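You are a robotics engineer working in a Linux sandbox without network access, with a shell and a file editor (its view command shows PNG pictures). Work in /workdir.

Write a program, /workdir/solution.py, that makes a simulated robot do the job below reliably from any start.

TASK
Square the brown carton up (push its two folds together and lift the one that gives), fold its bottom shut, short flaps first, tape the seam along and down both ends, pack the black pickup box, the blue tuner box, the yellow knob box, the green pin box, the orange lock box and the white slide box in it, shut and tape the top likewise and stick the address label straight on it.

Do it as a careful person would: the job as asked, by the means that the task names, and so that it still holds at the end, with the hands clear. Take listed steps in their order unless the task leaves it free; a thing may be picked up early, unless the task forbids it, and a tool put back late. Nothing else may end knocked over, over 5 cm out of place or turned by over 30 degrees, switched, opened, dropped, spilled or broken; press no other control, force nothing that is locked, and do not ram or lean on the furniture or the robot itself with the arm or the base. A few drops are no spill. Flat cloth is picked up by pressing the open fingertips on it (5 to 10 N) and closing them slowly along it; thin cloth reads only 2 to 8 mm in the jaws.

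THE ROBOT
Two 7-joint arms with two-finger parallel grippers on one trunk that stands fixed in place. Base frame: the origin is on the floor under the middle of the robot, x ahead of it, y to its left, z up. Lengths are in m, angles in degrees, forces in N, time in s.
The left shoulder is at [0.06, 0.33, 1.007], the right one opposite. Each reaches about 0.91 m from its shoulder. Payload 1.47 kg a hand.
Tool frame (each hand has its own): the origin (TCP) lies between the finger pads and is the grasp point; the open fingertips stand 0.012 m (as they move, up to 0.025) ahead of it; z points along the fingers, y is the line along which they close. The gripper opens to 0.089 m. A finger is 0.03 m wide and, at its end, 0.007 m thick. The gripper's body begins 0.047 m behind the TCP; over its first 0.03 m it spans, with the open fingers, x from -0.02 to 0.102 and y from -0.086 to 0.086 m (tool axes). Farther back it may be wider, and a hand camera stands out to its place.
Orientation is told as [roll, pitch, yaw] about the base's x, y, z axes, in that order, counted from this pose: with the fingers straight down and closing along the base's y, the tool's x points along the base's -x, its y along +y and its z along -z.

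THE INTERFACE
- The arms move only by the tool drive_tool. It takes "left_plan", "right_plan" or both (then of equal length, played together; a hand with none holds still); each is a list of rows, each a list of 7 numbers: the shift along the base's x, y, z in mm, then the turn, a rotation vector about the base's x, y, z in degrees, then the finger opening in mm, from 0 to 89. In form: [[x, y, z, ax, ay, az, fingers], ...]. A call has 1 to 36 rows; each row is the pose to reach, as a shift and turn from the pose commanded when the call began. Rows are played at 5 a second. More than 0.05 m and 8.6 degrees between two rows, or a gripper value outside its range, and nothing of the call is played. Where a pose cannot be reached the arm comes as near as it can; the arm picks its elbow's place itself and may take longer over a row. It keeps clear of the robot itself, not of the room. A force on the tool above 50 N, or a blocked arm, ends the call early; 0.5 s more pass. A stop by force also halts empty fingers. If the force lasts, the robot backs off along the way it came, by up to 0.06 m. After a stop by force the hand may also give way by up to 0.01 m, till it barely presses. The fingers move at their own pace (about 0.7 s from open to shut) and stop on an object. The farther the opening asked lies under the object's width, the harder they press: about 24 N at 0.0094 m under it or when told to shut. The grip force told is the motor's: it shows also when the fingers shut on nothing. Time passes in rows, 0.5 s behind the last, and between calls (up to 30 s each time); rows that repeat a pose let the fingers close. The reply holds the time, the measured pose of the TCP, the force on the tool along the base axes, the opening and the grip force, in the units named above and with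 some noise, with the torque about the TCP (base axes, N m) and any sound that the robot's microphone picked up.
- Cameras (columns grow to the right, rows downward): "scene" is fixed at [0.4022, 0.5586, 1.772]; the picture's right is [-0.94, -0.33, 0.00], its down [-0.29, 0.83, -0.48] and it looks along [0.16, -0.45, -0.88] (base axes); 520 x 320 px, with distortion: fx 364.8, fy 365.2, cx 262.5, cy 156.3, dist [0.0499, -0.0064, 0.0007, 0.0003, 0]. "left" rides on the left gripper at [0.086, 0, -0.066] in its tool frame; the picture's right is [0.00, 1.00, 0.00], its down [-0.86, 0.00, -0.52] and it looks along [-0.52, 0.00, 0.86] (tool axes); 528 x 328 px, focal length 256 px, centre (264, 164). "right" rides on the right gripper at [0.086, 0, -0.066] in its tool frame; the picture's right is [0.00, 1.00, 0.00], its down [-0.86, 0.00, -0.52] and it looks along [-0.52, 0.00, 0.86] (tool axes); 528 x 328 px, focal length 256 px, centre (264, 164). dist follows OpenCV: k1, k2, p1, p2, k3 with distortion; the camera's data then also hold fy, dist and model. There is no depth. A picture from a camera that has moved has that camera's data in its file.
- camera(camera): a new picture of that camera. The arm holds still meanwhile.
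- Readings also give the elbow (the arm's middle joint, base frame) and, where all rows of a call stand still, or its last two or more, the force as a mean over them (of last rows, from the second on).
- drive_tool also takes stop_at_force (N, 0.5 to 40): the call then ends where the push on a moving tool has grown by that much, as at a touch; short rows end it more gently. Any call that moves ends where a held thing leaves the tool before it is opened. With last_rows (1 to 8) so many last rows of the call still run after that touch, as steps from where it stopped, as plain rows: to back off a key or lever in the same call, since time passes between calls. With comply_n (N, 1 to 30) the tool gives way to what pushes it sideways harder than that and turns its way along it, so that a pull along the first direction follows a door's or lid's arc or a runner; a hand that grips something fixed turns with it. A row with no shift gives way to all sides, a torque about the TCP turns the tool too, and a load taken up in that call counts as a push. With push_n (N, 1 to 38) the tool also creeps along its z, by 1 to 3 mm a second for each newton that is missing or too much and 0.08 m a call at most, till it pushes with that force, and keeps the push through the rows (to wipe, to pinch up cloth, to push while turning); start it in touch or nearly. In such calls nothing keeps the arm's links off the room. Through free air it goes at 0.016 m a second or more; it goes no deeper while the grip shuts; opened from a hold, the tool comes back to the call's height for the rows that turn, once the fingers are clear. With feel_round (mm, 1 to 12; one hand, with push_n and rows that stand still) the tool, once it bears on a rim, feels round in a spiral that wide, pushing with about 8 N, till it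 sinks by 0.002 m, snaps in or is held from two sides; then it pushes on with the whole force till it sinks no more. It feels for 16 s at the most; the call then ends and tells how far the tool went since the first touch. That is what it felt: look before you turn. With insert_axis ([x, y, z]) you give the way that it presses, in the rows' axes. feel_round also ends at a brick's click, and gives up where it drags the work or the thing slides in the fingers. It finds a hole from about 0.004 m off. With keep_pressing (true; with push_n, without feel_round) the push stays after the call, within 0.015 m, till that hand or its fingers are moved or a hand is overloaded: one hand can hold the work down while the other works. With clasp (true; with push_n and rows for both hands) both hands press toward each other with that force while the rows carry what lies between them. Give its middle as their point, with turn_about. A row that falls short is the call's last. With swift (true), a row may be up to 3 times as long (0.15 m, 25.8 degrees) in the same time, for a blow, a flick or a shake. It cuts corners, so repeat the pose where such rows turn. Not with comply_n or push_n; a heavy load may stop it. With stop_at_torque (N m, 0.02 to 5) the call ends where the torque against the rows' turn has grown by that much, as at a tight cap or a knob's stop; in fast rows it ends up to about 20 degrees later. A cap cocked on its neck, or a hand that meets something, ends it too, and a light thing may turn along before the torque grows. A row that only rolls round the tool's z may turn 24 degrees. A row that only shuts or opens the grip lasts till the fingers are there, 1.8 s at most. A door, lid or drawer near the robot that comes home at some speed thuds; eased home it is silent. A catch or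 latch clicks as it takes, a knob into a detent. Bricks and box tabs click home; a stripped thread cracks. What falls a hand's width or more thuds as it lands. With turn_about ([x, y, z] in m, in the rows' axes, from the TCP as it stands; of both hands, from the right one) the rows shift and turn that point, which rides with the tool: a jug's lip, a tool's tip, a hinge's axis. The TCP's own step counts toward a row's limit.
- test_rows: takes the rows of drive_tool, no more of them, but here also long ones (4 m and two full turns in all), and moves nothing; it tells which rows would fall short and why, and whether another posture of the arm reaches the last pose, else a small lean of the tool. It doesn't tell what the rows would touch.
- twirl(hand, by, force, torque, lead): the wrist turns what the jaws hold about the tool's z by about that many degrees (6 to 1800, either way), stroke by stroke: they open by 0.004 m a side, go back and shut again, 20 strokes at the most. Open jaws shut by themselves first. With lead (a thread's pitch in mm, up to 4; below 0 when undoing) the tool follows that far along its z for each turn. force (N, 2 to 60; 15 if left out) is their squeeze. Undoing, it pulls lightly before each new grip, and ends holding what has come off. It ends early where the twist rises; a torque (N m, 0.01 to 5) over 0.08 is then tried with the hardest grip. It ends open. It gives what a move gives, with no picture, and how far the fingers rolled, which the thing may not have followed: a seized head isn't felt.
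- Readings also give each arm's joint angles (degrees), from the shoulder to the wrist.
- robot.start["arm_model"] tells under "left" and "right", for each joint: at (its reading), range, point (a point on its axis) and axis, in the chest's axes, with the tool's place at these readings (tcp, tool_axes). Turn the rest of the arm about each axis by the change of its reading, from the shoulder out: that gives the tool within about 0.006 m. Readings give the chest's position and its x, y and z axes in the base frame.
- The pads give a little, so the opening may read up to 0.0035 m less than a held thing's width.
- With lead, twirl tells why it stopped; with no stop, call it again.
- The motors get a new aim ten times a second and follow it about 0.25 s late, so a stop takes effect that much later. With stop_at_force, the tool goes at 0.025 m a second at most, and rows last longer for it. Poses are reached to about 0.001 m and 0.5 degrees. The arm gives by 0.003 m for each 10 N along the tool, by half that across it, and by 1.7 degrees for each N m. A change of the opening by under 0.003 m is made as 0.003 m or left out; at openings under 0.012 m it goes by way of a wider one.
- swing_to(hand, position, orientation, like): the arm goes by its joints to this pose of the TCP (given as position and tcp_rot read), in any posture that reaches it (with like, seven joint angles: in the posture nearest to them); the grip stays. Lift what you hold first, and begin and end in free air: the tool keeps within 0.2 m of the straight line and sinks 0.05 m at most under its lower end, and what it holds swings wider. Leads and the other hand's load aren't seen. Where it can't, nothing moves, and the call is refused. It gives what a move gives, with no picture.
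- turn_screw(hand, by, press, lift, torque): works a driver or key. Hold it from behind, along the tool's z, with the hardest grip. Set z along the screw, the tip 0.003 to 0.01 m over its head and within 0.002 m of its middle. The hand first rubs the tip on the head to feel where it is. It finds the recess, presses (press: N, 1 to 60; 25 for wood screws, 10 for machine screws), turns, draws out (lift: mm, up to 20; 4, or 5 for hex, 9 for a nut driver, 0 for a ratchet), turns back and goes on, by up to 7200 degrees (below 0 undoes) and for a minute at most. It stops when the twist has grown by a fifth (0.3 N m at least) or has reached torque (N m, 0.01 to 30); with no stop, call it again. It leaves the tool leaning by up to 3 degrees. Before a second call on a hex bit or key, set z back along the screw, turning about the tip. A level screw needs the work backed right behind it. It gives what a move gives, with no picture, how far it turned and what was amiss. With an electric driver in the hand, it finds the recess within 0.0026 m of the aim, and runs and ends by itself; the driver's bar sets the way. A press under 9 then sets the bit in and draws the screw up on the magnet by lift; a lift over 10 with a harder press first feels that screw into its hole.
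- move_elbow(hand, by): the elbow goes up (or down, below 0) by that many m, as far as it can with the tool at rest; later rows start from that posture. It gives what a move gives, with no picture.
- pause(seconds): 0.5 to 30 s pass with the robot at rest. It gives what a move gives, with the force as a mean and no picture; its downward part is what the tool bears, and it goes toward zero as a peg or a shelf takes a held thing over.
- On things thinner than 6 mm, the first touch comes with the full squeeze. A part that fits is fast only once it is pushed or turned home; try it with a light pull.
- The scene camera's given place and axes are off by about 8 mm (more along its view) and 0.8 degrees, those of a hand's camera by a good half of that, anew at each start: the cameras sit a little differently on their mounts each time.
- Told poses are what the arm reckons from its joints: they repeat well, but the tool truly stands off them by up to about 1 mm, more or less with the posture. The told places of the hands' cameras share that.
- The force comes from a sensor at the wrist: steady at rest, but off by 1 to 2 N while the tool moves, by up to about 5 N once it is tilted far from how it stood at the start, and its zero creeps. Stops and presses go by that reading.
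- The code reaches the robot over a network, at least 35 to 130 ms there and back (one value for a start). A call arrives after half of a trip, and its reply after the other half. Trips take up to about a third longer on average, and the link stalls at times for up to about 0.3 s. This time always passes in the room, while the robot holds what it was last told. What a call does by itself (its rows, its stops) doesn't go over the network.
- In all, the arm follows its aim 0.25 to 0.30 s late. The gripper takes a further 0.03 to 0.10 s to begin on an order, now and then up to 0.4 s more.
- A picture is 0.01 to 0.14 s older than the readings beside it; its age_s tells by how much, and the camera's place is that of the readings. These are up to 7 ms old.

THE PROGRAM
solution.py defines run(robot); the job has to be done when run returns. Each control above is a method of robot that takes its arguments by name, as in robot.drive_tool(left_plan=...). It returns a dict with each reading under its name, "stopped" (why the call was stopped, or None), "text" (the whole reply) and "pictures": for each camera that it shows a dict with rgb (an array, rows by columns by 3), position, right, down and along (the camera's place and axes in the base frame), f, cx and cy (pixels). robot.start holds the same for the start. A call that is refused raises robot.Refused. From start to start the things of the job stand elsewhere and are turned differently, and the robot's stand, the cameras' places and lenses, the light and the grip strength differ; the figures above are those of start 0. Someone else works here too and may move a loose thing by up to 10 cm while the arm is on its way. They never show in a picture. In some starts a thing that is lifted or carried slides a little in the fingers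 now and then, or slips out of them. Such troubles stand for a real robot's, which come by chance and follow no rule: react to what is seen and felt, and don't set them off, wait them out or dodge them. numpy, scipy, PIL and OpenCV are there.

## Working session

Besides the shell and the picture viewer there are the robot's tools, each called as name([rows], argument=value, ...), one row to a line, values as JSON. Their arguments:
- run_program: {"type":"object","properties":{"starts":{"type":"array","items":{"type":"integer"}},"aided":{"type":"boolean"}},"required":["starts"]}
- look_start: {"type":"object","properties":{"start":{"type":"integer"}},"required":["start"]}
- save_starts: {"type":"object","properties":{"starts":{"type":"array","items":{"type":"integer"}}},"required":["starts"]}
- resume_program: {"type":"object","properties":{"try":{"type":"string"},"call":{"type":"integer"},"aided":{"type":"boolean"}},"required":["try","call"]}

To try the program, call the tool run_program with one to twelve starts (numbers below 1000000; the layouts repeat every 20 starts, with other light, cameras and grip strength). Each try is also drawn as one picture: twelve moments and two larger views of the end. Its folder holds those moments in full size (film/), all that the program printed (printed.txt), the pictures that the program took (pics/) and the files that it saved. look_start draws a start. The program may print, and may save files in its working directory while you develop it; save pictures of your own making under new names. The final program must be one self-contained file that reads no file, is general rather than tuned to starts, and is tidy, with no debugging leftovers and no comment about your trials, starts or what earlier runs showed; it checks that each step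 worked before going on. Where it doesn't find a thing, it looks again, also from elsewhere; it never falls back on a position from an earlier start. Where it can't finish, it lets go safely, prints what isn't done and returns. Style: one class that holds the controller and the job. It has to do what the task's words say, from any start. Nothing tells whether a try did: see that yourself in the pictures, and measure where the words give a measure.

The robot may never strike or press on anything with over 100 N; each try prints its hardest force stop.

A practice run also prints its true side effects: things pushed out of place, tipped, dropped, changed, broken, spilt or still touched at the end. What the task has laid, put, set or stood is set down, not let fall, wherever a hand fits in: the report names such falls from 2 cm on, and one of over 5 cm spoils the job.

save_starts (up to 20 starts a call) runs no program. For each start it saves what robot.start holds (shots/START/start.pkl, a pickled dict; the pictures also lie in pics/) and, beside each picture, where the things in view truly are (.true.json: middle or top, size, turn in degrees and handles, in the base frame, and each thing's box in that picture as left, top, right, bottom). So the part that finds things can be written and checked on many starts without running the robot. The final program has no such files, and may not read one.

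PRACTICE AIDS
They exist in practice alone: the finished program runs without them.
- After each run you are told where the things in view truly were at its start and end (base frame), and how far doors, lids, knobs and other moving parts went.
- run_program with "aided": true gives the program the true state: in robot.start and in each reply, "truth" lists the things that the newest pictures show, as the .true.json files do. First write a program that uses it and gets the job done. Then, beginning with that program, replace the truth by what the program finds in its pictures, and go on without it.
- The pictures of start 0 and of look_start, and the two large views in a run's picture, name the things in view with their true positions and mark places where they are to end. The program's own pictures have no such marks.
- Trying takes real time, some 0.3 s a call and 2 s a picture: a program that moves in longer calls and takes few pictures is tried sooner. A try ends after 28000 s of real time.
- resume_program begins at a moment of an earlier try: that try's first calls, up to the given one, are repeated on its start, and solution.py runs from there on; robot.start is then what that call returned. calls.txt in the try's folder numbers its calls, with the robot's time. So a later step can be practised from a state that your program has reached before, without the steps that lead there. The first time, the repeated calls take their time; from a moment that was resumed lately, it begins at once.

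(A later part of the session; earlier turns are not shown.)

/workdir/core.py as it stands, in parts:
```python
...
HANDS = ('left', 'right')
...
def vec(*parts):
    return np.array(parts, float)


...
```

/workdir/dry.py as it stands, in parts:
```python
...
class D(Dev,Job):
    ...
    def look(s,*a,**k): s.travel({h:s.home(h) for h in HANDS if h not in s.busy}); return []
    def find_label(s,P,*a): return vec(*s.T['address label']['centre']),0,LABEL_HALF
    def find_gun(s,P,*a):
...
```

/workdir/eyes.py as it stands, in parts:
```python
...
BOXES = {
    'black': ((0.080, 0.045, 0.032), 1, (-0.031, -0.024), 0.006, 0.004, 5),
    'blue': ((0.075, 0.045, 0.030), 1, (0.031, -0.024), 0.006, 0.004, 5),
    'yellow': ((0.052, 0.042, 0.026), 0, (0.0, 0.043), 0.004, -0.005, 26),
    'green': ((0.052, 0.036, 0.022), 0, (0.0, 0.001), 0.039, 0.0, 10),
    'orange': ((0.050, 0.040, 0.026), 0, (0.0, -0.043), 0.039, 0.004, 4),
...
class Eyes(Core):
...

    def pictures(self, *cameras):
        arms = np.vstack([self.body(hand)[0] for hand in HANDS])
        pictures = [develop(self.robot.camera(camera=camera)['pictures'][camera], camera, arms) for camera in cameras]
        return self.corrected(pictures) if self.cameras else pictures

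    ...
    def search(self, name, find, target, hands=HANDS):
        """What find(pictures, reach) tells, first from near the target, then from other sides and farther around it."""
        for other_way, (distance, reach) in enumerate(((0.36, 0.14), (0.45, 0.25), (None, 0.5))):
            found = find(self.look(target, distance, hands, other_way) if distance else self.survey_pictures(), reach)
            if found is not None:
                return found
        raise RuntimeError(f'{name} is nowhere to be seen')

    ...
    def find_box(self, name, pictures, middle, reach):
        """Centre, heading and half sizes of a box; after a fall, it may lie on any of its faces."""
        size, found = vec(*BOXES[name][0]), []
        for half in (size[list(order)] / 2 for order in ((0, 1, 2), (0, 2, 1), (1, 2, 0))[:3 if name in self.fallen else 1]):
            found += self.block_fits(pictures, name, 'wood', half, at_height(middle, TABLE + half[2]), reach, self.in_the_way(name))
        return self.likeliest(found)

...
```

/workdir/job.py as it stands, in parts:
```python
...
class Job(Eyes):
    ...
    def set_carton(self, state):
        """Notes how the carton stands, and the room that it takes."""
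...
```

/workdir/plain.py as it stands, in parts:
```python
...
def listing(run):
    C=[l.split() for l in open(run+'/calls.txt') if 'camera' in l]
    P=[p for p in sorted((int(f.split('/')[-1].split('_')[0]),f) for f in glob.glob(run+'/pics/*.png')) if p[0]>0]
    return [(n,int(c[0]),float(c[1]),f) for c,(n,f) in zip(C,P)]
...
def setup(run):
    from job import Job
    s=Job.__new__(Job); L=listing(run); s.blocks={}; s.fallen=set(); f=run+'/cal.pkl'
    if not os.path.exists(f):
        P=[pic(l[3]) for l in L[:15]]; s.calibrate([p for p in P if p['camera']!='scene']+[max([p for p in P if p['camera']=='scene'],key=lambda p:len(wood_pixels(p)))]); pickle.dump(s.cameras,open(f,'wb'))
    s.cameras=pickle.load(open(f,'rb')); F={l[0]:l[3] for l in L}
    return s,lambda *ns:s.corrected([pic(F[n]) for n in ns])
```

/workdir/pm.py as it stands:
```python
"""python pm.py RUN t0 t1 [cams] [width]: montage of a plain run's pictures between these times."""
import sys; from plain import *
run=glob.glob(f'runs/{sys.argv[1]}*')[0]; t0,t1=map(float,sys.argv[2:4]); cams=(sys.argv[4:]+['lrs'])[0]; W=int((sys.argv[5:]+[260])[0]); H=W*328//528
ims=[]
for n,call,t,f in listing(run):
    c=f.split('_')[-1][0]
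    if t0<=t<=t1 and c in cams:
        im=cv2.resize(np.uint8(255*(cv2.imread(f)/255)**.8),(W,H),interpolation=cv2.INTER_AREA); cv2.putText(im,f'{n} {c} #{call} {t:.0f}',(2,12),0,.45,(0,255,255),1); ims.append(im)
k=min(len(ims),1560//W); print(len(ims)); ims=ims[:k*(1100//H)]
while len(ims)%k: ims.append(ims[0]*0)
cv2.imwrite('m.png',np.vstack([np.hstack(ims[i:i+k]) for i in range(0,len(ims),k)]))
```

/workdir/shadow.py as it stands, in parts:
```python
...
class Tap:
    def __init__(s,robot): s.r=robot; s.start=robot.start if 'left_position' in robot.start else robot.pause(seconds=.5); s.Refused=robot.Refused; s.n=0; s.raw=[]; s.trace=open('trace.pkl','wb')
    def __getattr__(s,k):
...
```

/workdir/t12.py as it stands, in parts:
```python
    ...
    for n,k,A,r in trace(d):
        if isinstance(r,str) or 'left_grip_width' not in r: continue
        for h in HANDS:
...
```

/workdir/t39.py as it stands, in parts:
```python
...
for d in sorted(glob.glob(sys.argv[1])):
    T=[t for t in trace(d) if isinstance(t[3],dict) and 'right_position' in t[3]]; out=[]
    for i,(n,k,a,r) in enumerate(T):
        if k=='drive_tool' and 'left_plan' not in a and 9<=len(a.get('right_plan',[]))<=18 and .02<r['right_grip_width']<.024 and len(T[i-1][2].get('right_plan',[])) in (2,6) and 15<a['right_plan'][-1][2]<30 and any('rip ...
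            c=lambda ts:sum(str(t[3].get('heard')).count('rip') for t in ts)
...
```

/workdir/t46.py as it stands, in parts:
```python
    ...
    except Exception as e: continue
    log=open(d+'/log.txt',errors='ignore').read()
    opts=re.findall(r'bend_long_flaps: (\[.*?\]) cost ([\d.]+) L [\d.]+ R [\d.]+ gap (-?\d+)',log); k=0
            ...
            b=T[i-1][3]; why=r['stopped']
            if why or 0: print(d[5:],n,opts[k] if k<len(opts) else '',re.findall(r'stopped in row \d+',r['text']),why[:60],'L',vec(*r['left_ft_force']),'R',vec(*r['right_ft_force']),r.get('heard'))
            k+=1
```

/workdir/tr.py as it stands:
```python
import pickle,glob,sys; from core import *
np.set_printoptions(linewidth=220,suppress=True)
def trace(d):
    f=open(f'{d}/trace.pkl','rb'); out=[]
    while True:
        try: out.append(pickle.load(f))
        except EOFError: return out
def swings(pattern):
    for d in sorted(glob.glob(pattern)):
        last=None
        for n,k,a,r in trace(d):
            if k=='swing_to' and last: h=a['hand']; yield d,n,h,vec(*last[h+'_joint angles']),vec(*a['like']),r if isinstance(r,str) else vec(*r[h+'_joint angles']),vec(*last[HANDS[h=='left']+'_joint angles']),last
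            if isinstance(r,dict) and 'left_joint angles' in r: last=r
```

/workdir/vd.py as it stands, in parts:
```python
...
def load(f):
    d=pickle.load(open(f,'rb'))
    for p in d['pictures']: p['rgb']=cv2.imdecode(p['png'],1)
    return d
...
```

View /workdir/m201.png

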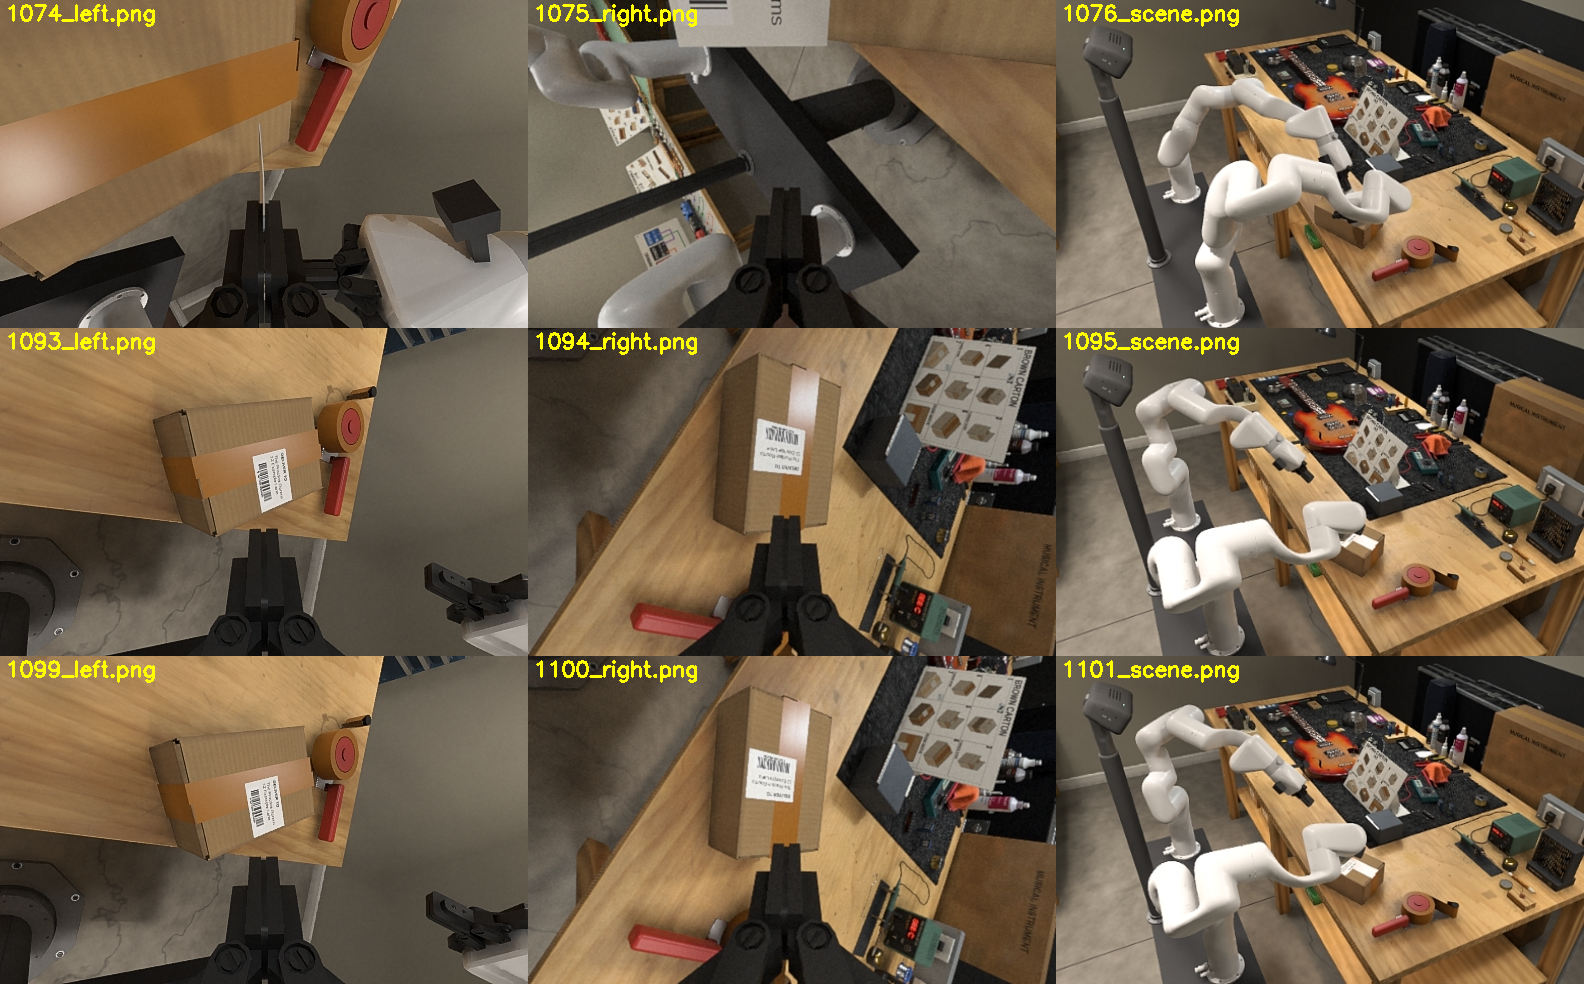

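```bash
cd /workdir && cat > /tmp/t.py <<'EOF'
from tr import *
import re,os
for s in (108,112,116,100):
    d=f'runs/102_start{s}'; L=open(d+'/log.txt',errors='ignore').read()
    n0=int(re.search(r'STEP 29.*?#(\d+) t=\d+ \w* d(\d+) there',L,re.S).group(1)); dd=int(re.search(r'STEP 29.*?#(\d+) t=\d+ \w* d(\d+) there',L,re.S).group(2))
    print(d, re.findall(r'lay_label.*',L), re.findall(r'\[[^\]]*\] w[\d.]+ ',L[L.index('STEP 28'):]))
    for n,k,a,r in trace(d):
        if n0<n<=n0+18 and isinstance(r,dict) and k!='camera':
            print(' ',n,k[:5],''.join(h[0] for h in HANDS if h+'_plan' in a or a.get('hand')==h),'%.1f'%r['clock'],'L z %.1f w%.1f'%(1000*r['left_position'][2],1000*r['left_grip_width']),vec(*r['left_ft_force']).round(1),'R z %.1f w%.1f'%(1000*r['right_position'][2],1000*r['right_grip_width']),vec(*r['right_ft_force']).round(1),r.get('heard') or '')
    for k in (dd+1,dd+2):
        P=pickle.load(open(f'{d}/look{k:03}.pkl','rb'))['pictures']; T={}
        for p in P: T.update(p['truth'])
        print({q:v for q,v in T['address label'].items() if q!='box'})
EOF
PYTHONPATH=.:$PYTHONPATH python /tmp/t.py
```

```text
runs/102_start108 ['lay_label: [0, (50, 1)] cost 2.4 L 0.4 R 0.7 gap 20'] ['[1.4 4.7] w0.3 ']
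  1086 drive l 1788.2 L z 996.4 w0.3 [-0.4  0.6 -0.8] R z 1035.6 w0.0 [0.1 0.  0.4] 
  1087 drive l 1790.7 L z 974.3 w0.3 [ 0.1  0.5 -0.9] R z 1035.6 w0.0 [0.1 0.  0.4] 
  1088 drive r 1793.6 L z 974.3 w0.3 [-0.5  0.6 -0.8] R z 978.4 w0.0 [ 0.1 -0.3  0.5] 
  1089 drive r 1795.3 L z 974.3 w0.3 [-0.2  0.4 -0.9] R z 966.1 w0.0 [ 0.2 -0.4  0.5] 
  1090 drive r 1796.3 L z 974.3 w0.3 [ 0.   0.4 -1.1] R z 965.6 w0.0 [-1.2 -2.   8.2] 
  1091 pause  1799.0 L z 974.3 w0.3 [ 0.1  0.7 -1. ] R z 965.6 w0.0 [-1.2 -1.9  8.3] 
  1092 drive l 1800.8 L z 974.4 w8.0 [-0.6  0.9 -1. ] R z 965.6 w0.0 [-1.2 -1.7  7.8] 
  1093 drive l 1803.5 L z 994.6 w8.0 [-0.2  0.6 -0.9] R z 965.6 w0.0 [-1.  -1.5  7.9] 
  1094 drive l 1804.7 L z 1037.9 w8.0 [-0.3  0.7 -1. ] R z 965.6 w0.0 [-1.2 -1.7  8.2] 
  1095 drive r 1806.6 L z 1037.8 w8.0 [-0.5  0.4 -0.9] R z 1035.9 w0.0 [0.2 0.  0.2] 
  1096 swing l 1808.0 L z 1042.9 w8.0 [-0.1  0.3 -0.7] R z 1036.0 w0.0 [0.3 0.  0.3] 
  1097 swing l 1809.4 L z 1131.3 w8.0 [-0.2  0.4 -1.1] R z 1035.9 w0.0 [ 0.3 -0.1  0.6] 
  1098 swing r 1810.9 L z 1130.9 w8.0 [-0.1  0.1 -1. ] R z 1035.3 w0.0 [-0.1 -0.2  0.1] 
  1099 swing r 1812.3 L z 1130.9 w8.0 [-0.3  0.3 -1. ] R z 1090.9 w0.0 [ 0.2 -0.1  0.5] 
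  1100 swing r 1813.8 L z 1130.8 w8.0 [ 0.   0.3 -1.1] R z 1140.7 w0.0 [ 0.2 -0.4  0.2] 
  1101 swing r 1815.3 L z 1130.9 w8.0 [ 0.2  0.5 -1.2] R z 1130.9 w0.0 [0.4 0.  0.8] 
  1102 drive lr 1816.7 L z 1130.9 w0.0 [-0.1  0.4 -1.1] R z 1131.4 w0.0 [ 0.3 -0.1  0.4] 
{'name': 'address label', 'centre': [0.536, -0.214, 0.945], 'size': [0.076, 0.06, 0.0], 'yaw': -149.0, 'tilt': 0, 'foot_top_z': [0.945, 0.945]}
{'name': 'address label', 'centre': [0.536, -0.214, 0.945], 'size': [0.076, 0.06, 0.0], 'yaw': -149.0, 'tilt': 0, 'foot_top_z': [0.945, 0.945]}
runs/102_start112 ['lay_label: [0, (50, -1)] cost 2.7 L 0.7 R 0.7 gap 21'] ['[-0.3  3. ] w0.4 ']
  1059 drive r 1672.6 L z 1036.2 w0.0 [-0.4  0.6  1.4] R z 996.9 w0.4 [ 1.4  0.5 -0.4] 
  1060 drive r 1675.0 L z 1036.1 w0.0 [-0.4  0.5  1.5] R z 974.0 w0.4 [ 1.   0.2 -0.6] 
  1061 drive l 1677.8 L z 978.3 w0.0 [-0.3  0.4  1.4] R z 974.2 w0.4 [ 0.9  0.3 -0.5] 
  1062 drive l 1679.4 L z 966.7 w0.0 [-0.3  0.2  1.6] R z 974.2 w0.4 [ 0.9  0.3 -0.4] 
  1063 drive l 1680.5 L z 966.5 w0.0 [-0.6  1.1  5.6] R z 974.2 w0.4 [ 1.1  0.5 -0.6] 
  1064 drive l 1681.5 L z 966.5 w0.0 [-1.2  2.1  7.9] R z 974.3 w0.4 [ 1.2  0.4 -0.5] 
  1065 drive l 1682.5 L z 966.4 w0.0 [-0.4  0.3  8.6] R z 974.3 w0.4 [ 1.3  0.1 -0.4] 
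  1066 pause  1685.1 L z 966.5 w0.0 [-0.3  0.4  8.6] R z 974.3 w0.4 [ 1.5  0.1 -0.4] 
  1067 drive r 1686.7 L z 966.3 w0.0 [-0.6  0.5  8.4] R z 974.4 w8.0 [ 1.4  0.1 -0.4] 
  1068 drive r 1689.3 L z 966.3 w0.0 [-0.4  0.3  8.3] R z 995.2 w8.0 [ 1.3  0.3 -0.6] 
  1069 drive r 1690.2 L z 966.3 w0.0 [-0.5  0.6  8.4] R z 1040.4 w8.0 [ 1.3  0.4 -0.4] 
  1070 drive l 1692.0 L z 1035.9 w0.0 [-0.6  0.4  1.3] R z 1040.2 w8.0 [ 1.3  0.5 -0.5] 
  1071 swing l 1694.3 L z 1051.9 w0.0 [-0.4  0.5  1.3] R z 1040.2 w8.0 [ 1.2  0.3 -0.2] 
  1072 swing l 1695.7 L z 1096.6 w0.0 [-0.3  0.4  1.8] R z 1040.2 w8.0 [ 1.1  0.5 -0.4] 
  1073 swing r 1696.9 L z 1096.4 w0.0 [-0.7  0.3  1.6] R z 1095.4 w8.0 [ 1.2  0.2 -0.2] 
  1074 swing r 1698.2 L z 1096.4 w0.0 [-0.4  0.5  1.4] R z 1164.6 w8.0 [ 0.8  0.  -0.4] 
  1075 drive lr 1699.6 L z 1096.5 w0.0 [-0.4  0.3  1.4] R z 1165.6 w0.0 [ 1.3  0.1 -0.6] 
{'name': 'address label', 'centre': [0.54, -0.305, 0.945], 'size': [0.076, 0.06, 0.0], 'yaw': 26.0, 'tilt': 0, 'foot_top_z': [0.945, 0.946]}
{'name': 'address label', 'centre': [0.54, -0.305, 0.945], 'size': [0.076, 0.06, 0.0], 'yaw': 26.0, 'tilt': 0, 'foot_top_z': [0.945, 0.946]}
runs/102_start116 ['lay_label: [0, (50, 1)] cost 2.2 L 0.4 R 0.6 gap 21'] ['[0.8 3.8] w0.4 ']
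  987 drive l 1559.7 L z 996.9 w0.4 [-1.4 -0.4  0.5] R z 1035.9 w0.0 [ 0.6 -0.5 -0.7] 
  988 drive l 1562.1 L z 973.8 w0.4 [-1.4 -0.6  0.4] R z 1035.9 w0.0 [ 0.5 -0.7 -0.6] 
  989 drive r 1564.9 L z 974.0 w0.4 [-1.5 -0.5  0.5] R z 978.2 w0.0 [ 0.5 -0.8  0. ] 
  990 drive r 1566.4 L z 974.0 w0.4 [-1.4 -0.4  0.4] R z 966.1 w0.0 [ 0.3 -0.5 -0.7] 
  991 drive r 1567.4 L z 974.0 w0.4 [-1.3 -0.6  0.2] R z 965.3 w0.0 [-1.3 -0.7  7.3] 
  992 pause  1569.9 L z 974.0 w0.4 [-0.8 -0.7  0.1] R z 965.3 w0.0 [-1.1 -0.3  7.4] 
  993 drive l 1571.5 L z 974.1 w7.9 [-1.6 -0.5  0.5] R z 965.3 w0.0 [-0.9 -0.3  7.2] 
  994 drive l 1574.2 L z 994.5 w7.9 [-1.6 -0.7  0.5] R z 965.3 w0.0 [-0.7 -0.4  6.9] 
  995 drive l 1575.2 L z 1038.9 w7.9 [-1.7 -0.2  0.2] R z 965.3 w0.0 [-0.4 -0.6  7.2] 
  996 drive r 1577.0 L z 1039.8 w7.9 [-1.7 -0.6  0.5] R z 1036.6 w0.0 [ 0.6 -0.2 -0.6] 
  997 swing l 1578.4 L z 1068.0 w7.9 [-1.3 -0.6  0.4] R z 1036.1 w0.0 [ 0.7 -0.3  0. ] 
  998 swing l 1579.8 L z 1131.2 w7.9 [-1.2 -0.6  0.4] R z 1036.2 w0.0 [ 0.1 -0.7 -0.2] 
  999 swing r 1581.0 L z 1131.1 w7.9 [-1.6 -0.5  0.7] R z 1067.6 w0.0 [1.  0.1 0.4] 
  1000 swing r 1582.3 L z 1130.9 w7.9 [-1.5 -0.5  0.6] R z 1107.0 w0.0 [ 0.9 -0.7 -0.8] 
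  1001 swing r 1583.7 L z 1130.9 w7.9 [-1.5 -0.7  0.7] R z 1132.4 w0.0 [ 0.5 -0.3 -0.5] 
  1002 swing r 1585.0 L z 1131.0 w7.9 [-1.3 -0.8  0.6] R z 1129.9 w0.0 [ 1.   0.1 -0.3] 
  1003 drive lr 1586.3 L z 1130.9 w0.0 [-1.5 -0.6  0.6] R z 1132.1 w0.0 [ 0.3 -0.5 -0.1] 
{'name': 'address label', 'centre': [0.462, -0.212, 0.945], 'size': [0.076, 0.06, 0.0], 'yaw': -158.0, 'tilt': 0, 'foot_top_z': [0.945, 0.945]}
{'name': 'address label', 'centre': [0.462, -0.212, 0.945], 'size': [0.076, 0.06, 0.0], 'yaw': -158.0, 'tilt': 0, 'foot_top_z': [0.945, 0.945]}
runs/102_start100 ['lay_label: [0, (50, 1)] cost 2.4 L 0.4 R 0.8 gap 21'] ['[0.1 2.7] w0.4 ']
  1212 drive l 1920.0 L z 998.1 w0.4 [-1.1  0.1 -3.3] R z 1035.9 w0.0 [-0.4  0.5 -1.5] 
  1213 drive l 1922.4 L z 974.6 w0.4 [-1.1  0.1 -3.5] R z 1035.9 w0.0 [-0.5  0.7 -1.6] 
  1214 drive r 1925.2 L z 974.8 w0.4 [-1.1  0.1 -3.4] R z 977.7 w0.0 [-0.4  0.6 -1.5] 
  1215 drive r 1926.8 L z 974.8 w0.4 [-1.2  0.  -3.6] R z 965.7 w0.0 [-0.4  0.8 -0.8] 
  1216 drive r 1927.8 L z 974.9 w0.4 [-1.1  0.1 -3.6] R z 965.6 w0.0 [-2.2 -0.3  5.5] 
  1217 pause  1930.4 L z 974.9 w0.4 [-0.6 -0.1 -3.7] R z 965.6 w0.0 [-2.  -0.3  5.5] 
  1218 drive l 1932.0 L z 975.0 w7.9 [-0.7  0.2 -3.6] R z 965.6 w0.0 [-1.9  0.1  5.3] 
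  1219 drive l 1934.6 L z 996.1 w7.9 [-1.   0.1 -3.7] R z 965.5 w0.0 [-1.7  0.1  5.4] 
  1220 drive l 1935.7 L z 1039.1 w7.9 [-1.   0.1 -3.6] R z 965.5 w0.0 [-2.6 -0.8  5.9] 
  1221 drive r 1937.5 L z 1038.4 w7.9 [-0.9 -0.1 -3.8] R z 1036.1 w0.0 [-0.4  0.5 -1.6] 
  1222 swing l 1938.9 L z 1030.0 w7.9 [-0.8  0.3 -3.6] R z 1035.8 w0.0 [-0.4  0.7 -1.4] 
  1223 swing l 1940.2 L z 1071.3 w7.9 [-1.2 -0.3 -3.8] R z 1035.7 w0.0 [-0.6  0.7 -1.5] 
  1224 swing l 1941.5 L z 1096.4 w7.9 [-1.3 -0.1 -4.1] R z 1035.7 w0.0 [-0.6  0.9 -1.4] 
  1225 swing r 1942.6 L z 1096.6 w7.9 [-1.3 -0.1 -4.3] R z 1155.9 w0.0 [-0.8  0.1 -1.4] 
  1226 swing r 1944.0 L z 1096.6 w7.9 [-1.6 -0.1 -4.2] R z 1073.1 w0.0 [-0.7  0.1 -0.5] 
  1227 swing r 1945.5 L z 1096.5 w7.9 [-1.4 -0.2 -4.3] R z 1045.1 w0.0 [-0.5  0.1 -0.4] 
  1228 swing r 1946.9 L z 1096.5 w7.9 [-1.4  0.  -4.3] R z 1067.5 w0.0 [-0.2 -0.2 -0.2] 
  1229 swing r 1948.3 L z 1096.5 w7.9 [-1.4  0.  -4.1] R z 1117.6 w0.0 [-0.2  0.   0. ] 
{'name': 'address label', 'centre': [0.501, -0.166, 0.945], 'size': [0.076, 0.06, 0.0], 'yaw': -154.0, 'tilt': 0, 'foot_top_z': [0.944, 0.945]}
{'name': 'address label', 'centre': [0.501, -0.166, 0.945], 'size': [0.076, 0.06, 0.0], 'yaw': -154.0, 'tilt': 0, 'foot_top_z': [0.944, 0.945]}
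```

```bash
cd /workdir && for d in runs/0[89]* runs/10*; do [ -f $d/log.txt ] && grep -aH "lay_label:" $d/log.txt | sed 's/runs.//; s/.log.txt//' | cut -c1-100; done | tail -50; diff <(sed -n '/def lay_label/,/def see_stuck/p' old/c10/job.py) <(sed -n '/def lay_label/,/def see_stuck/p' job.py)
```

```text
093_start45:   lay_label: [0, (50, 1)] cost 3.5 L 0.5 R 0.5 gap 15
093_start48:   lay_label: None cost 1000000.0 L 1.7 R 0.0 gap 130
093_start48:   lay_label: None cost 1000000.0 L 1.7 R 0.0 gap 130
093_start48:   lay_label: None cost 1000000.0 L 1.7 R 0.0 gap 130
093_start48:   lay_label: None cost 1000000.0 L 1.7 R 0.0 gap 130
093_start48:   lay_label: None cost 1000000.0 L 0.0 R 0.3 gap 217
093_start48:   lay_label: None cost 1000000.0 L 0.0 R 0.3 gap 217
093_start48:   lay_label: None cost 1000000.0 L 0.0 R 0.3 gap 217
093_start48:   lay_label: None cost 1000000.0 L 0.0 R 0.3 gap 217
093_start48:   lay_label: None cost 1000000.0 L 0.0 R 0.2 gap 221
093_start48:   lay_label: None cost 1000000.0 L 0.0 R 0.2 gap 221
093_start48:   lay_label: None cost 1000000.0 L 0.0 R 0.2 gap 221
093_start48:   lay_label: None cost 1000000.0 L 0.0 R 0.2 gap 221
093_start48:   lay_label: None cost 1000000.0 L 0.0 R 0.2 gap 220
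093_start48:   lay_label: None cost 1000000.0 L 0.0 R 0.2 gap 220
093_start48:   lay_label: None cost 1000000.0 L 0.0 R 0.2 gap 220
093_start48:   lay_label: None cost 1000000.0 L 0.0 R 0.2 gap 220
093_start50:   lay_label: [0, (50, -1)] cost 3.0 L 0.7 R 0.8 gap 19
093_start50:   lay_label: [0, (50, -1)] cost 2.6 L 0.7 R 0.3 gap 19
093_start53:   lay_label: [0, (50, 1)] cost 1.9 L 0.4 R 0.5 gap 23
096_start41:   lay_label: [0, (50, 1)] cost 1.9 L 0.4 R 0.6 gap 23
096_start42:   lay_label: [0, (50, 1)] cost 2.5 L 0.4 R 0.6 gap 19
096_start42:   lay_label: [0, (50, 1)] cost 2.5 L 0.3 R 0.6 gap 19
096_start42:   lay_label: [0, (50, 1)] cost 2.6 L 0.5 R 0.6 gap 19
096_start42:   lay_label: [0, (50, 1)] cost 2.9 L 0.8 R 0.6 gap 19
096_start42:   lay_label: [0, (50, 1)] cost 2.5 L 0.3 R 0.7 gap 19
096_start43:   lay_label: [0, (50, 1)] cost 2.0 L 0.4 R 0.7 gap 22
096_start43:   lay_label: [0, (50, 1)] cost 2.0 L 0.4 R 0.7 gap 22
096_start43:   lay_label: [0, (50, 1)] cost 2.2 L 0.6 R 0.7 gap 22
096_start43:   lay_label: [0, (50, 1)] cost 2.9 L 1.3 R 0.7 gap 22
096_start43:   lay_label: [0, (50, 1)] cost 1.9 L 0.4 R 0.6 gap 22
096_start46:   lay_label: [0, (50, 1)] cost 2.5 L 0.4 R 0.6 gap 19
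096_start46:   lay_label: [0, (50, 1)] cost 2.6 L 0.4 R 0.6 gap 19
096_start46:   lay_label: [0, (50, 1)] cost 2.9 L 0.8 R 0.6 gap 19
096_start46:   lay_label: [0, (50, 1)] cost 3.3 L 1.2 R 0.6 gap 19
096_start46:   lay_label: [0, (50, 1)] cost 2.5 L 0.3 R 0.7 gap 19
096_start51:   lay_label: [0, (50, 1)] cost 3.1 L 0.6 R 0.7 gap 18
096_start52:   lay_label: [0, (50, 1)] cost 2.7 L 0.6 R 0.7 gap 20
096_start55:   lay_label: [0, (50, 1)] cost 2.7 L 0.4 R 0.6 gap 18
096_start55:   lay_label: [0, (50, 1)] cost 2.7 L 0.5 R 0.6 gap 18
096_start55:   lay_label: [0, (50, 1)] cost 2.9 L 0.6 R 0.6 gap 18
096_start55:   lay_label: [0, (50, 1)] cost 3.4 L 1.2 R 0.6 gap 18
096_start55:   lay_label: [0, (50, 1)] cost 2.6 L 0.4 R 0.6 gap 18
096_start55:   lay_label: [0, (50, 1)] cost 2.6 L 0.3 R 0.6 gap 18
102_start100:   lay_label: [0, (50, 1)] cost 2.4 L 0.4 R 0.8 gap 21
102_start103:   lay_label: [0, (50, 1)] cost 2.6 L 0.4 R 0.7 gap 19
102_start108:   lay_label: [0, (50, 1)] cost 2.4 L 0.4 R 0.7 gap 20
102_start112:   lay_label: [0, (50, -1)] cost 2.7 L 0.7 R 0.7 gap 21
102_start114:   lay_label: [0, (50, 1)] cost 2.2 L 0.4 R 0.6 gap 20
102_start116:   lay_label: [0, (50, 1)] cost 2.2 L 0.4 R 0.6 gap 21
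12c12
<             return poses if which == hand else [pin(option, 0.07)] * 5 + [pin(option, 0)]
---
>             return poses if which == hand else [shifted(pin(option, 0.07), -0.11 * self.across)] * 5 + [pin(option, 0)]
```

```bash
cd /workdir && python - <<'EOF'
import cv2,numpy as np,glob,os
def crop(p,c,r=70,z=4):
    im=cv2.imread(p); x,y=c; return cv2.resize(im[max(0,y-r):y+r,x-r:x+r],(2*r*z,2*r*z),interpolation=cv2.INTER_CUBIC)
import sys
ims=[]
for p in ('runs/103_start201/pics/1099_left.png','runs/103_start201/pics/1100_right.png','runs/102_start108/pics/1145_left.png','runs/102_start108/pics/1146_right.png','runs/103_start200/pics/1106_left.png','runs/103_start200/pics/1107_right.png'):
    ims.append(crop(p,(255,125),70,3))
cv2.imwrite('m.png',np.vstack([np.hstack(ims[0::2]),np.hstack(ims[1::2])]))
EOF
```

```text
(no output)
```

View /workdir/m.png

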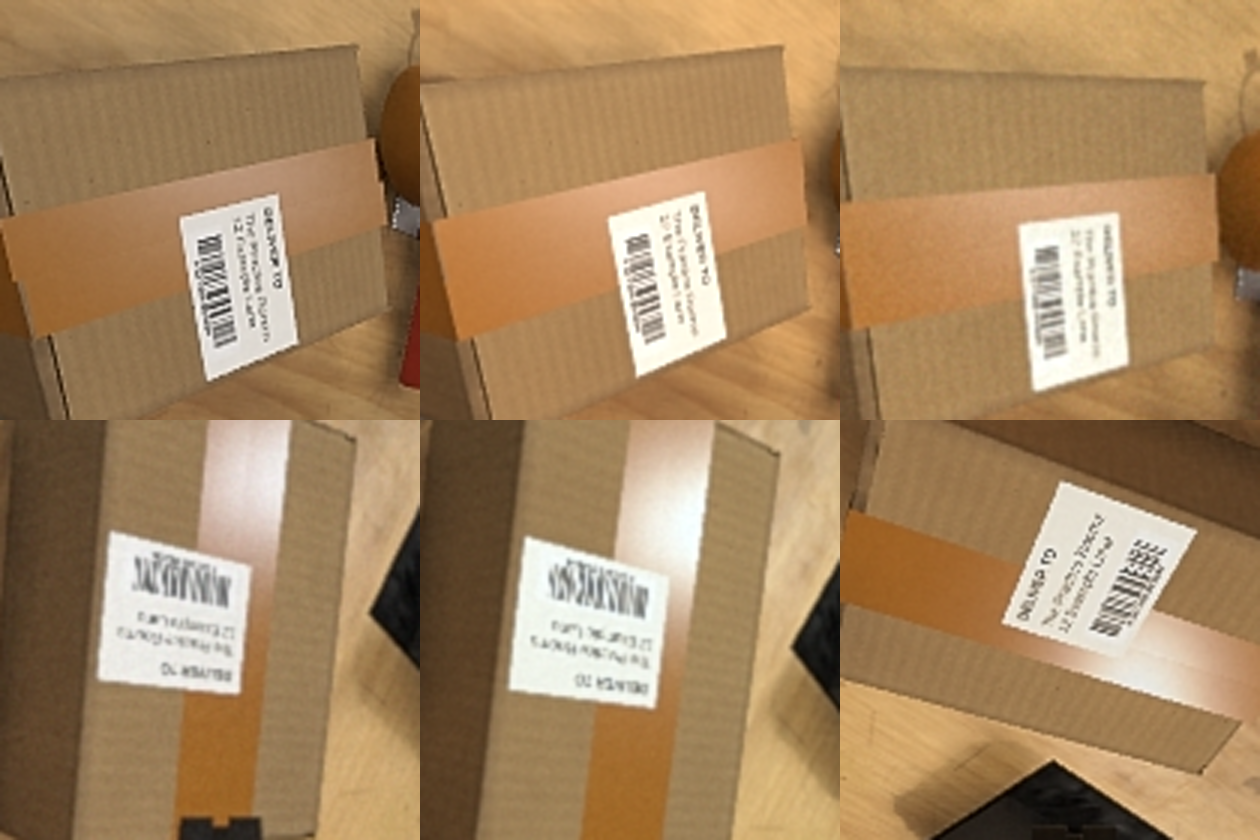

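```bash
cd /workdir && cat plain.py; grep -an "left the tool\|slip\|efus" runs/103_start203/calls.txt | head; sed -n '640,760p' runs/103_start203/calls.txt | cut -c1-130 | grep -v "swing_to" | head -70
```

```text
"""Pictures of a plain (unlogged) run."""
import glob,json
from vd import *
from eyes import *
np.set_printoptions(linewidth=200,suppress=True)
def listing(run):
    C=[l.split() for l in open(run+'/calls.txt') if 'camera' in l]
    P=[p for p in sorted((int(f.split('/')[-1].split('_')[0]),f) for f in glob.glob(run+'/pics/*.png')) if p[0]>0]
    return [(n,int(c[0]),float(c[1]),f) for c,(n,f) in zip(C,P)]
def tool(p): R=p['told'][1]@CAMERA_AXES.T; return p['told'][0]-R@CAMERA_AT,R
def pic(f):
    d=json.load(open(f[:-3]+'json')); d['rgb']=cv2.imread(f)[:,:,::-1]; c=f.split('_')[-1][:-4]; arms=[]
    if c!='scene':
        R=np.column_stack([d['right'],d['down'],d['along']])@CAMERA_AXES.T; t=d['position']-R@CAMERA_AT
        arms=[(*(t+R@(0,s*o,.024-b)),r) for o,b,r in((.025,.06,.022),(.006,.033,.015),(.001,.011,.011)) for s in(1,-1)]
    return develop(d,c,np.array(arms))
def setup(run):
    from job import Job
    s=Job.__new__(Job); L=listing(run); s.blocks={}; s.fallen=set(); f=run+'/cal.pkl'
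    if not os.path.exists(f):
        P=[pic(l[3]) for l in L[:15]]; s.calibrate([p for p in P if p['camera']!='scene']+[max([p for p in P if p['camera']=='scene'],key=lambda p:len(wood_pixels(p)))]); pickle.dump(s.cameras,open(f,'wb'))
    s.cameras=pickle.load(open(f,'rb')); F={l[0]:l[3] for l in L}
    return s,lambda *ns:s.corrected([pic(F[n]) for n in ns])
640 1047.1 s drive_tool
641 1047.2 s camera
651 1064.3 s drive_tool
652 1064.4 s camera
653 1068.0 s drive_tool
654 1070.8 s drive_tool
655 1075.5 s drive_tool
656 1075.6 s camera
657 1075.7 s camera
658 1075.8 s camera
659 1083.5 s drive_tool
660 1085.6 s drive_tool
661 1087.4 s drive_tool
662 1089.7 s drive_tool
663 1089.8 s camera
672 1103.4 s drive_tool
673 1103.5 s camera
674 1103.6 s camera
675 1103.8 s camera
678 1110.3 s drive_tool
679 1110.4 s camera
680 1114.0 s drive_tool
681 1115.8 s drive_tool
682 1118.0 s drive_tool
683 1119.6 s pause
684 1121.7 s drive_tool
685 1123.7 s drive_tool
686 1125.7 s drive_tool
692 1135.1 s drive_tool
693 1135.3 s camera
694 1135.4 s camera
695 1135.8 s camera
698 1144.2 s drive_tool
699 1144.3 s camera
700 1144.4 s camera
701 1144.6 s camera
705 1150.8 s drive_tool
706 1151.0 s camera
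707 1151.1 s camera
708 1151.2 s camera
715 1162.9 s drive_tool
716 1163.0 s camera
717 1163.1 s camera
718 1163.3 s camera
729 1181.9 s drive_tool
730 1182.0 s camera
731 1182.1 s camera
732 1182.2 s camera
737 1190.0 s drive_tool
738 1190.1 s camera
739 1190.2 s camera
740 1190.4 s camera
749 1203.1 s drive_tool
750 1203.2 s camera
751 1203.3 s camera
752 1203.5 s camera
```

```bash
cd /workdir && cat > /tmp/t.py <<'EOF'
from plain import *
from job import *
run='runs/103_start203'
L=listing(run); s,P=setup(run)
print([(l[0],l[1],l[3].split('_')[-1][0]) for l in L if 1100<l[2]<1360])
EOF
PYTHONPATH=.:$PYTHONPATH python /tmp/t.py; python pm.py 103_start203 1130 1152 lrs 520
```

```text
[(709, 673, 'l'), (710, 674, 'r'), (711, 675, 's'), (715, 679, 'l'), (729, 693, 'l'), (730, 694, 'r'), (731, 695, 's'), (735, 699, 'l'), (736, 700, 'r'), (737, 701, 's'), (742, 706, 'l'), (743, 707, 'r'), (744, 708, 's'), (752, 716, 'l'), (753, 717, 'r'), (754, 718, 's'), (766, 730, 'l'), (767, 731, 'r'), (768, 732, 's'), (774, 738, 'l'), (775, 739, 'r'), (776, 740, 's'), (786, 750, 'l'), (787, 751, 'r'), (788, 752, 's'), (800, 764, 'l'), (801, 765, 'r'), (802, 766, 's'), (809, 773, 'l'), (810, 774, 'r'), (811, 775, 's'), (817, 781, 'l'), (818, 782, 'r'), (819, 783, 's'), (826, 790, 'l'), (827, 791, 'r'), (828, 792, 's'), (837, 801, 'l'), (838, 802, 'r'), (839, 803, 's'), (844, 808, 'l'), (845, 809, 'r'), (846, 810, 's'), (853, 817, 'l'), (854, 818, 'r'), (855, 819, 's'), (863, 827, 'l'), (864, 828, 'r'), (865, 829, 's'), (874, 838, 'l'), (875, 839, 'r'), (876, 840, 's'), (885, 849, 'l'), (886, 850, 'r'), (887, 851, 's')]
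9
```

View /workdir/m.png

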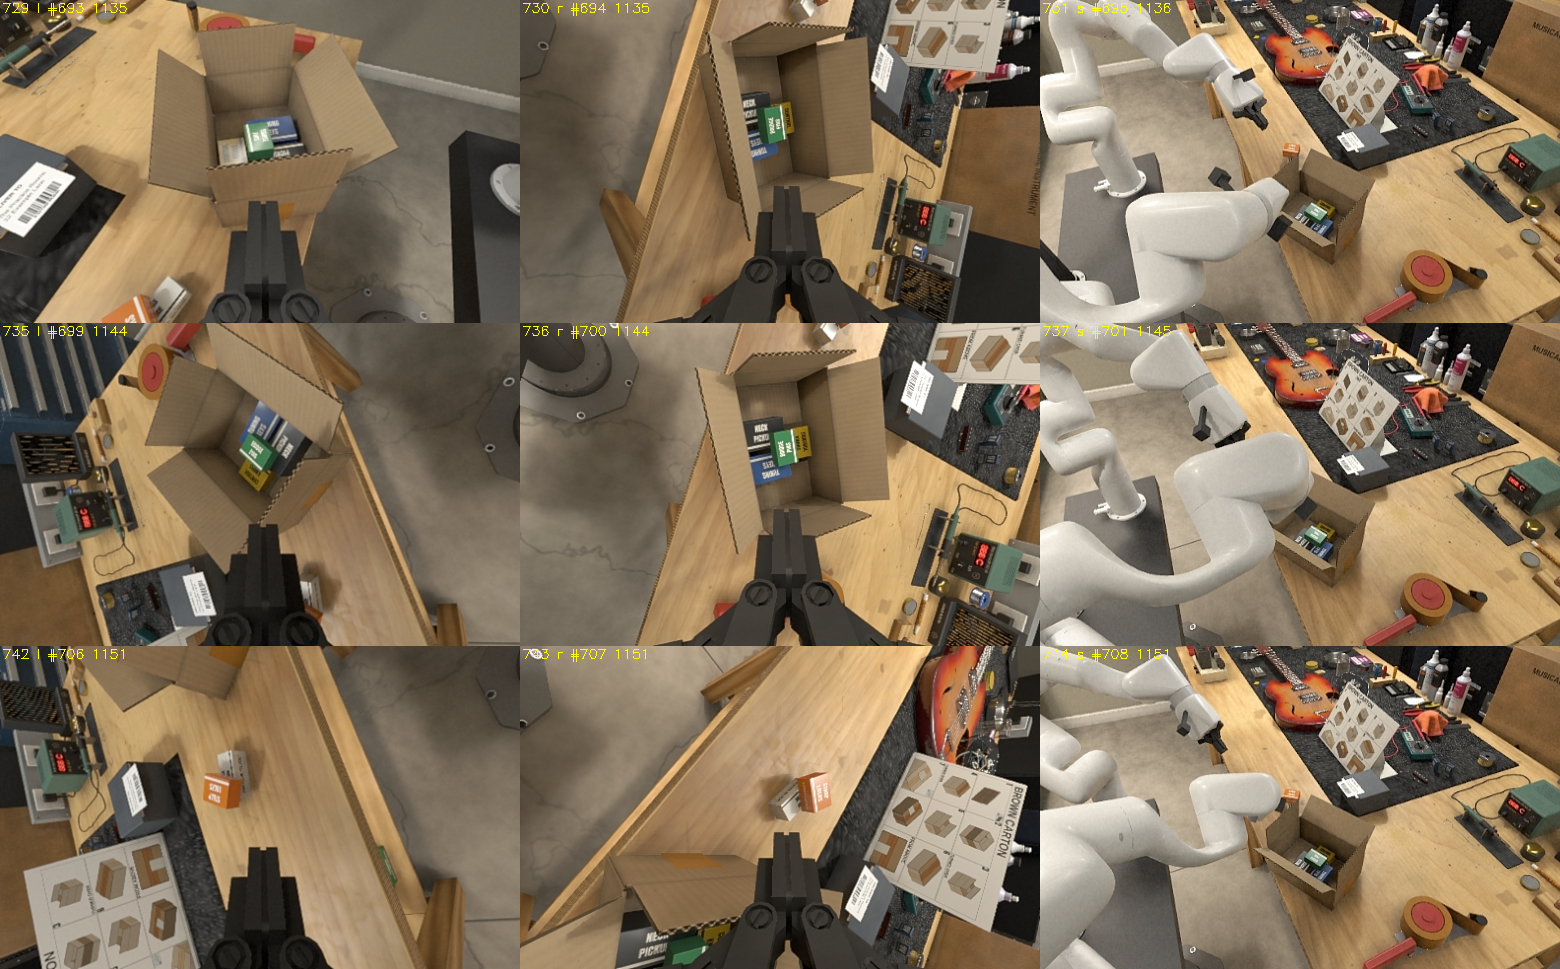

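```bash
cd /workdir && cat > /tmp/t.py <<'EOF'
from plain import *
from job import *
import time,re
run='runs/103_start203'
L=listing(run); s,P=setup(run)
s.blocks={'white':(vec(.59,.092,.865),-104,vec(.034,.015,.015))}; s.set_carton(vec(.559,-.153,-60,90,0,0,-45,-45,0,1)); s.fallen={'orange'}
place=vec(.6,.05,.863)
for ns,reach in (((742,743,744),.14),((752,753,754),.25),((766,767,774,775,786,787,800,801,809,810,811),.5),((844,845,846),.14),((853,854,855),.25)):
    t=time.time(); r=s.find_box('orange',P(*ns),place,(reach,reach)); print(ns,np.round(s.scores,2),r and (r[0].round(3),round(r[1]),r[2]),round(time.time()-t))
v=[]
for f in glob.glob('runs/09*/log.txt')+glob.glob('runs/10*/log.txt'):
    for m in re.finditer(r'(BAD )? ?d\d+ box (\w+) \[([\d. ]+)\] err',open(f,errors='ignore').read()):
        v.append((*map(float,m.group(3).split()),m.group(2),bool(m.group(1))))
for n in BOXES:
    a=np.array([x[:2] for x in v if x[2]==n and not x[3]]); print(n,len(a),'share',np.percentile(a[:,0],[0,2,10,50]),'match',np.percentile(a[:,1],[0,2,10,50]))
print([x for x in v if x[3]])
EOF
PYTHONPATH=.:$PYTHONPATH python /tmp/t.py
```

```text
(742, 743, 744) [0.47 0.22] None 3
(752, 753, 754) [0.51 0.26] None 3
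(766, 767, 774, 775, 786, 787, 800, 801, 809, 810, 811) [0.54 0.27] None 26
(844, 845, 846) [0.3  0.36] (array([0.601, 0.112, 0.87 ]), -36, array([0.025, 0.013, 0.02 ])) 3
(853, 854, 855) [0.33 0.3 ] None 4
black 71 share [0.18  0.216 0.36  0.63 ] match [0.45  0.482 0.53  0.59 ]
blue 77 share [0.42   0.4352 0.536  0.72  ] match [0.44 0.56 0.58 0.64]
yellow 71 share [0.22  0.264 0.44  0.74 ] match [0.45  0.458 0.52  0.58 ]
green 69 share [0.29  0.3   0.464 0.64 ] match [0.42  0.458 0.5   0.56 ]
orange 81 share [0.19  0.262 0.36  0.48 ] match [0.48 0.49 0.5  0.54]
white 72 share [0.59   0.6342 0.731  0.89  ] match [0.46   0.4684 0.52   0.595 ]
[(0.89, 0.6, 'blue', True), (0.76, 0.57, 'blue', True), (0.64, 0.35, 'orange', True), (0.42, 0.56, 'black', True)]
```

```bash
cd /workdir && grep -a "BAD.* box \|TILTED" runs/09*/log.txt runs/10*/log.txt | cut -c1-170 | head -20; python pm.py 103_start203 1270 1420 lr 390
```

```text
runs/090_start34/log.txt:#707 t=1037 TILTED black pickup box 7
runs/090_start34/log.txt:#761 t=1124 TILTED blue tuner box 7
runs/090_start40/log.txt:#496 t=738 TILTED black pickup box 7
runs/090_start40/log.txt:#539 t=820 TILTED blue tuner box 7
runs/090_start41/log.txt:#241 t=373 BAD d16 box orange [0.55 0.23] NONE 
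runs/090_start47/log.txt:#483 t=768 TILTED black pickup box 8
runs/090_start47/log.txt:#512 t=819 TILTED blue tuner box 8
runs/090_start49/log.txt:#491 t=746 TILTED black pickup box 6
runs/090_start49/log.txt:#556 t=850 TILTED blue tuner box 7
runs/093_start41/log.txt:#405 t=620 TILTED red tape gun 176
runs/093_start41/log.txt:#465 t=687 TILTED red tape gun 176
runs/093_start41/log.txt:#478 t=707 TILTED red tape gun 176
runs/093_start41/log.txt:#538 t=774 TILTED red tape gun 176
runs/093_start41/log.txt:#551 t=794 TILTED red tape gun 176
runs/093_start41/log.txt:#611 t=861 TILTED red tape gun 176
runs/093_start41/log.txt:#617 t=875 TILTED red tape gun 176
runs/093_start41/log.txt:#623 t=881 TILTED red tape gun 176
runs/093_start41/log.txt:#677 t=943 TILTED red tape gun 176
runs/093_start41/log.txt:#689 t=963 TILTED red tape gun 176
runs/093_start41/log.txt:#749 t=1031 TILTED red tape gun 176
22
```

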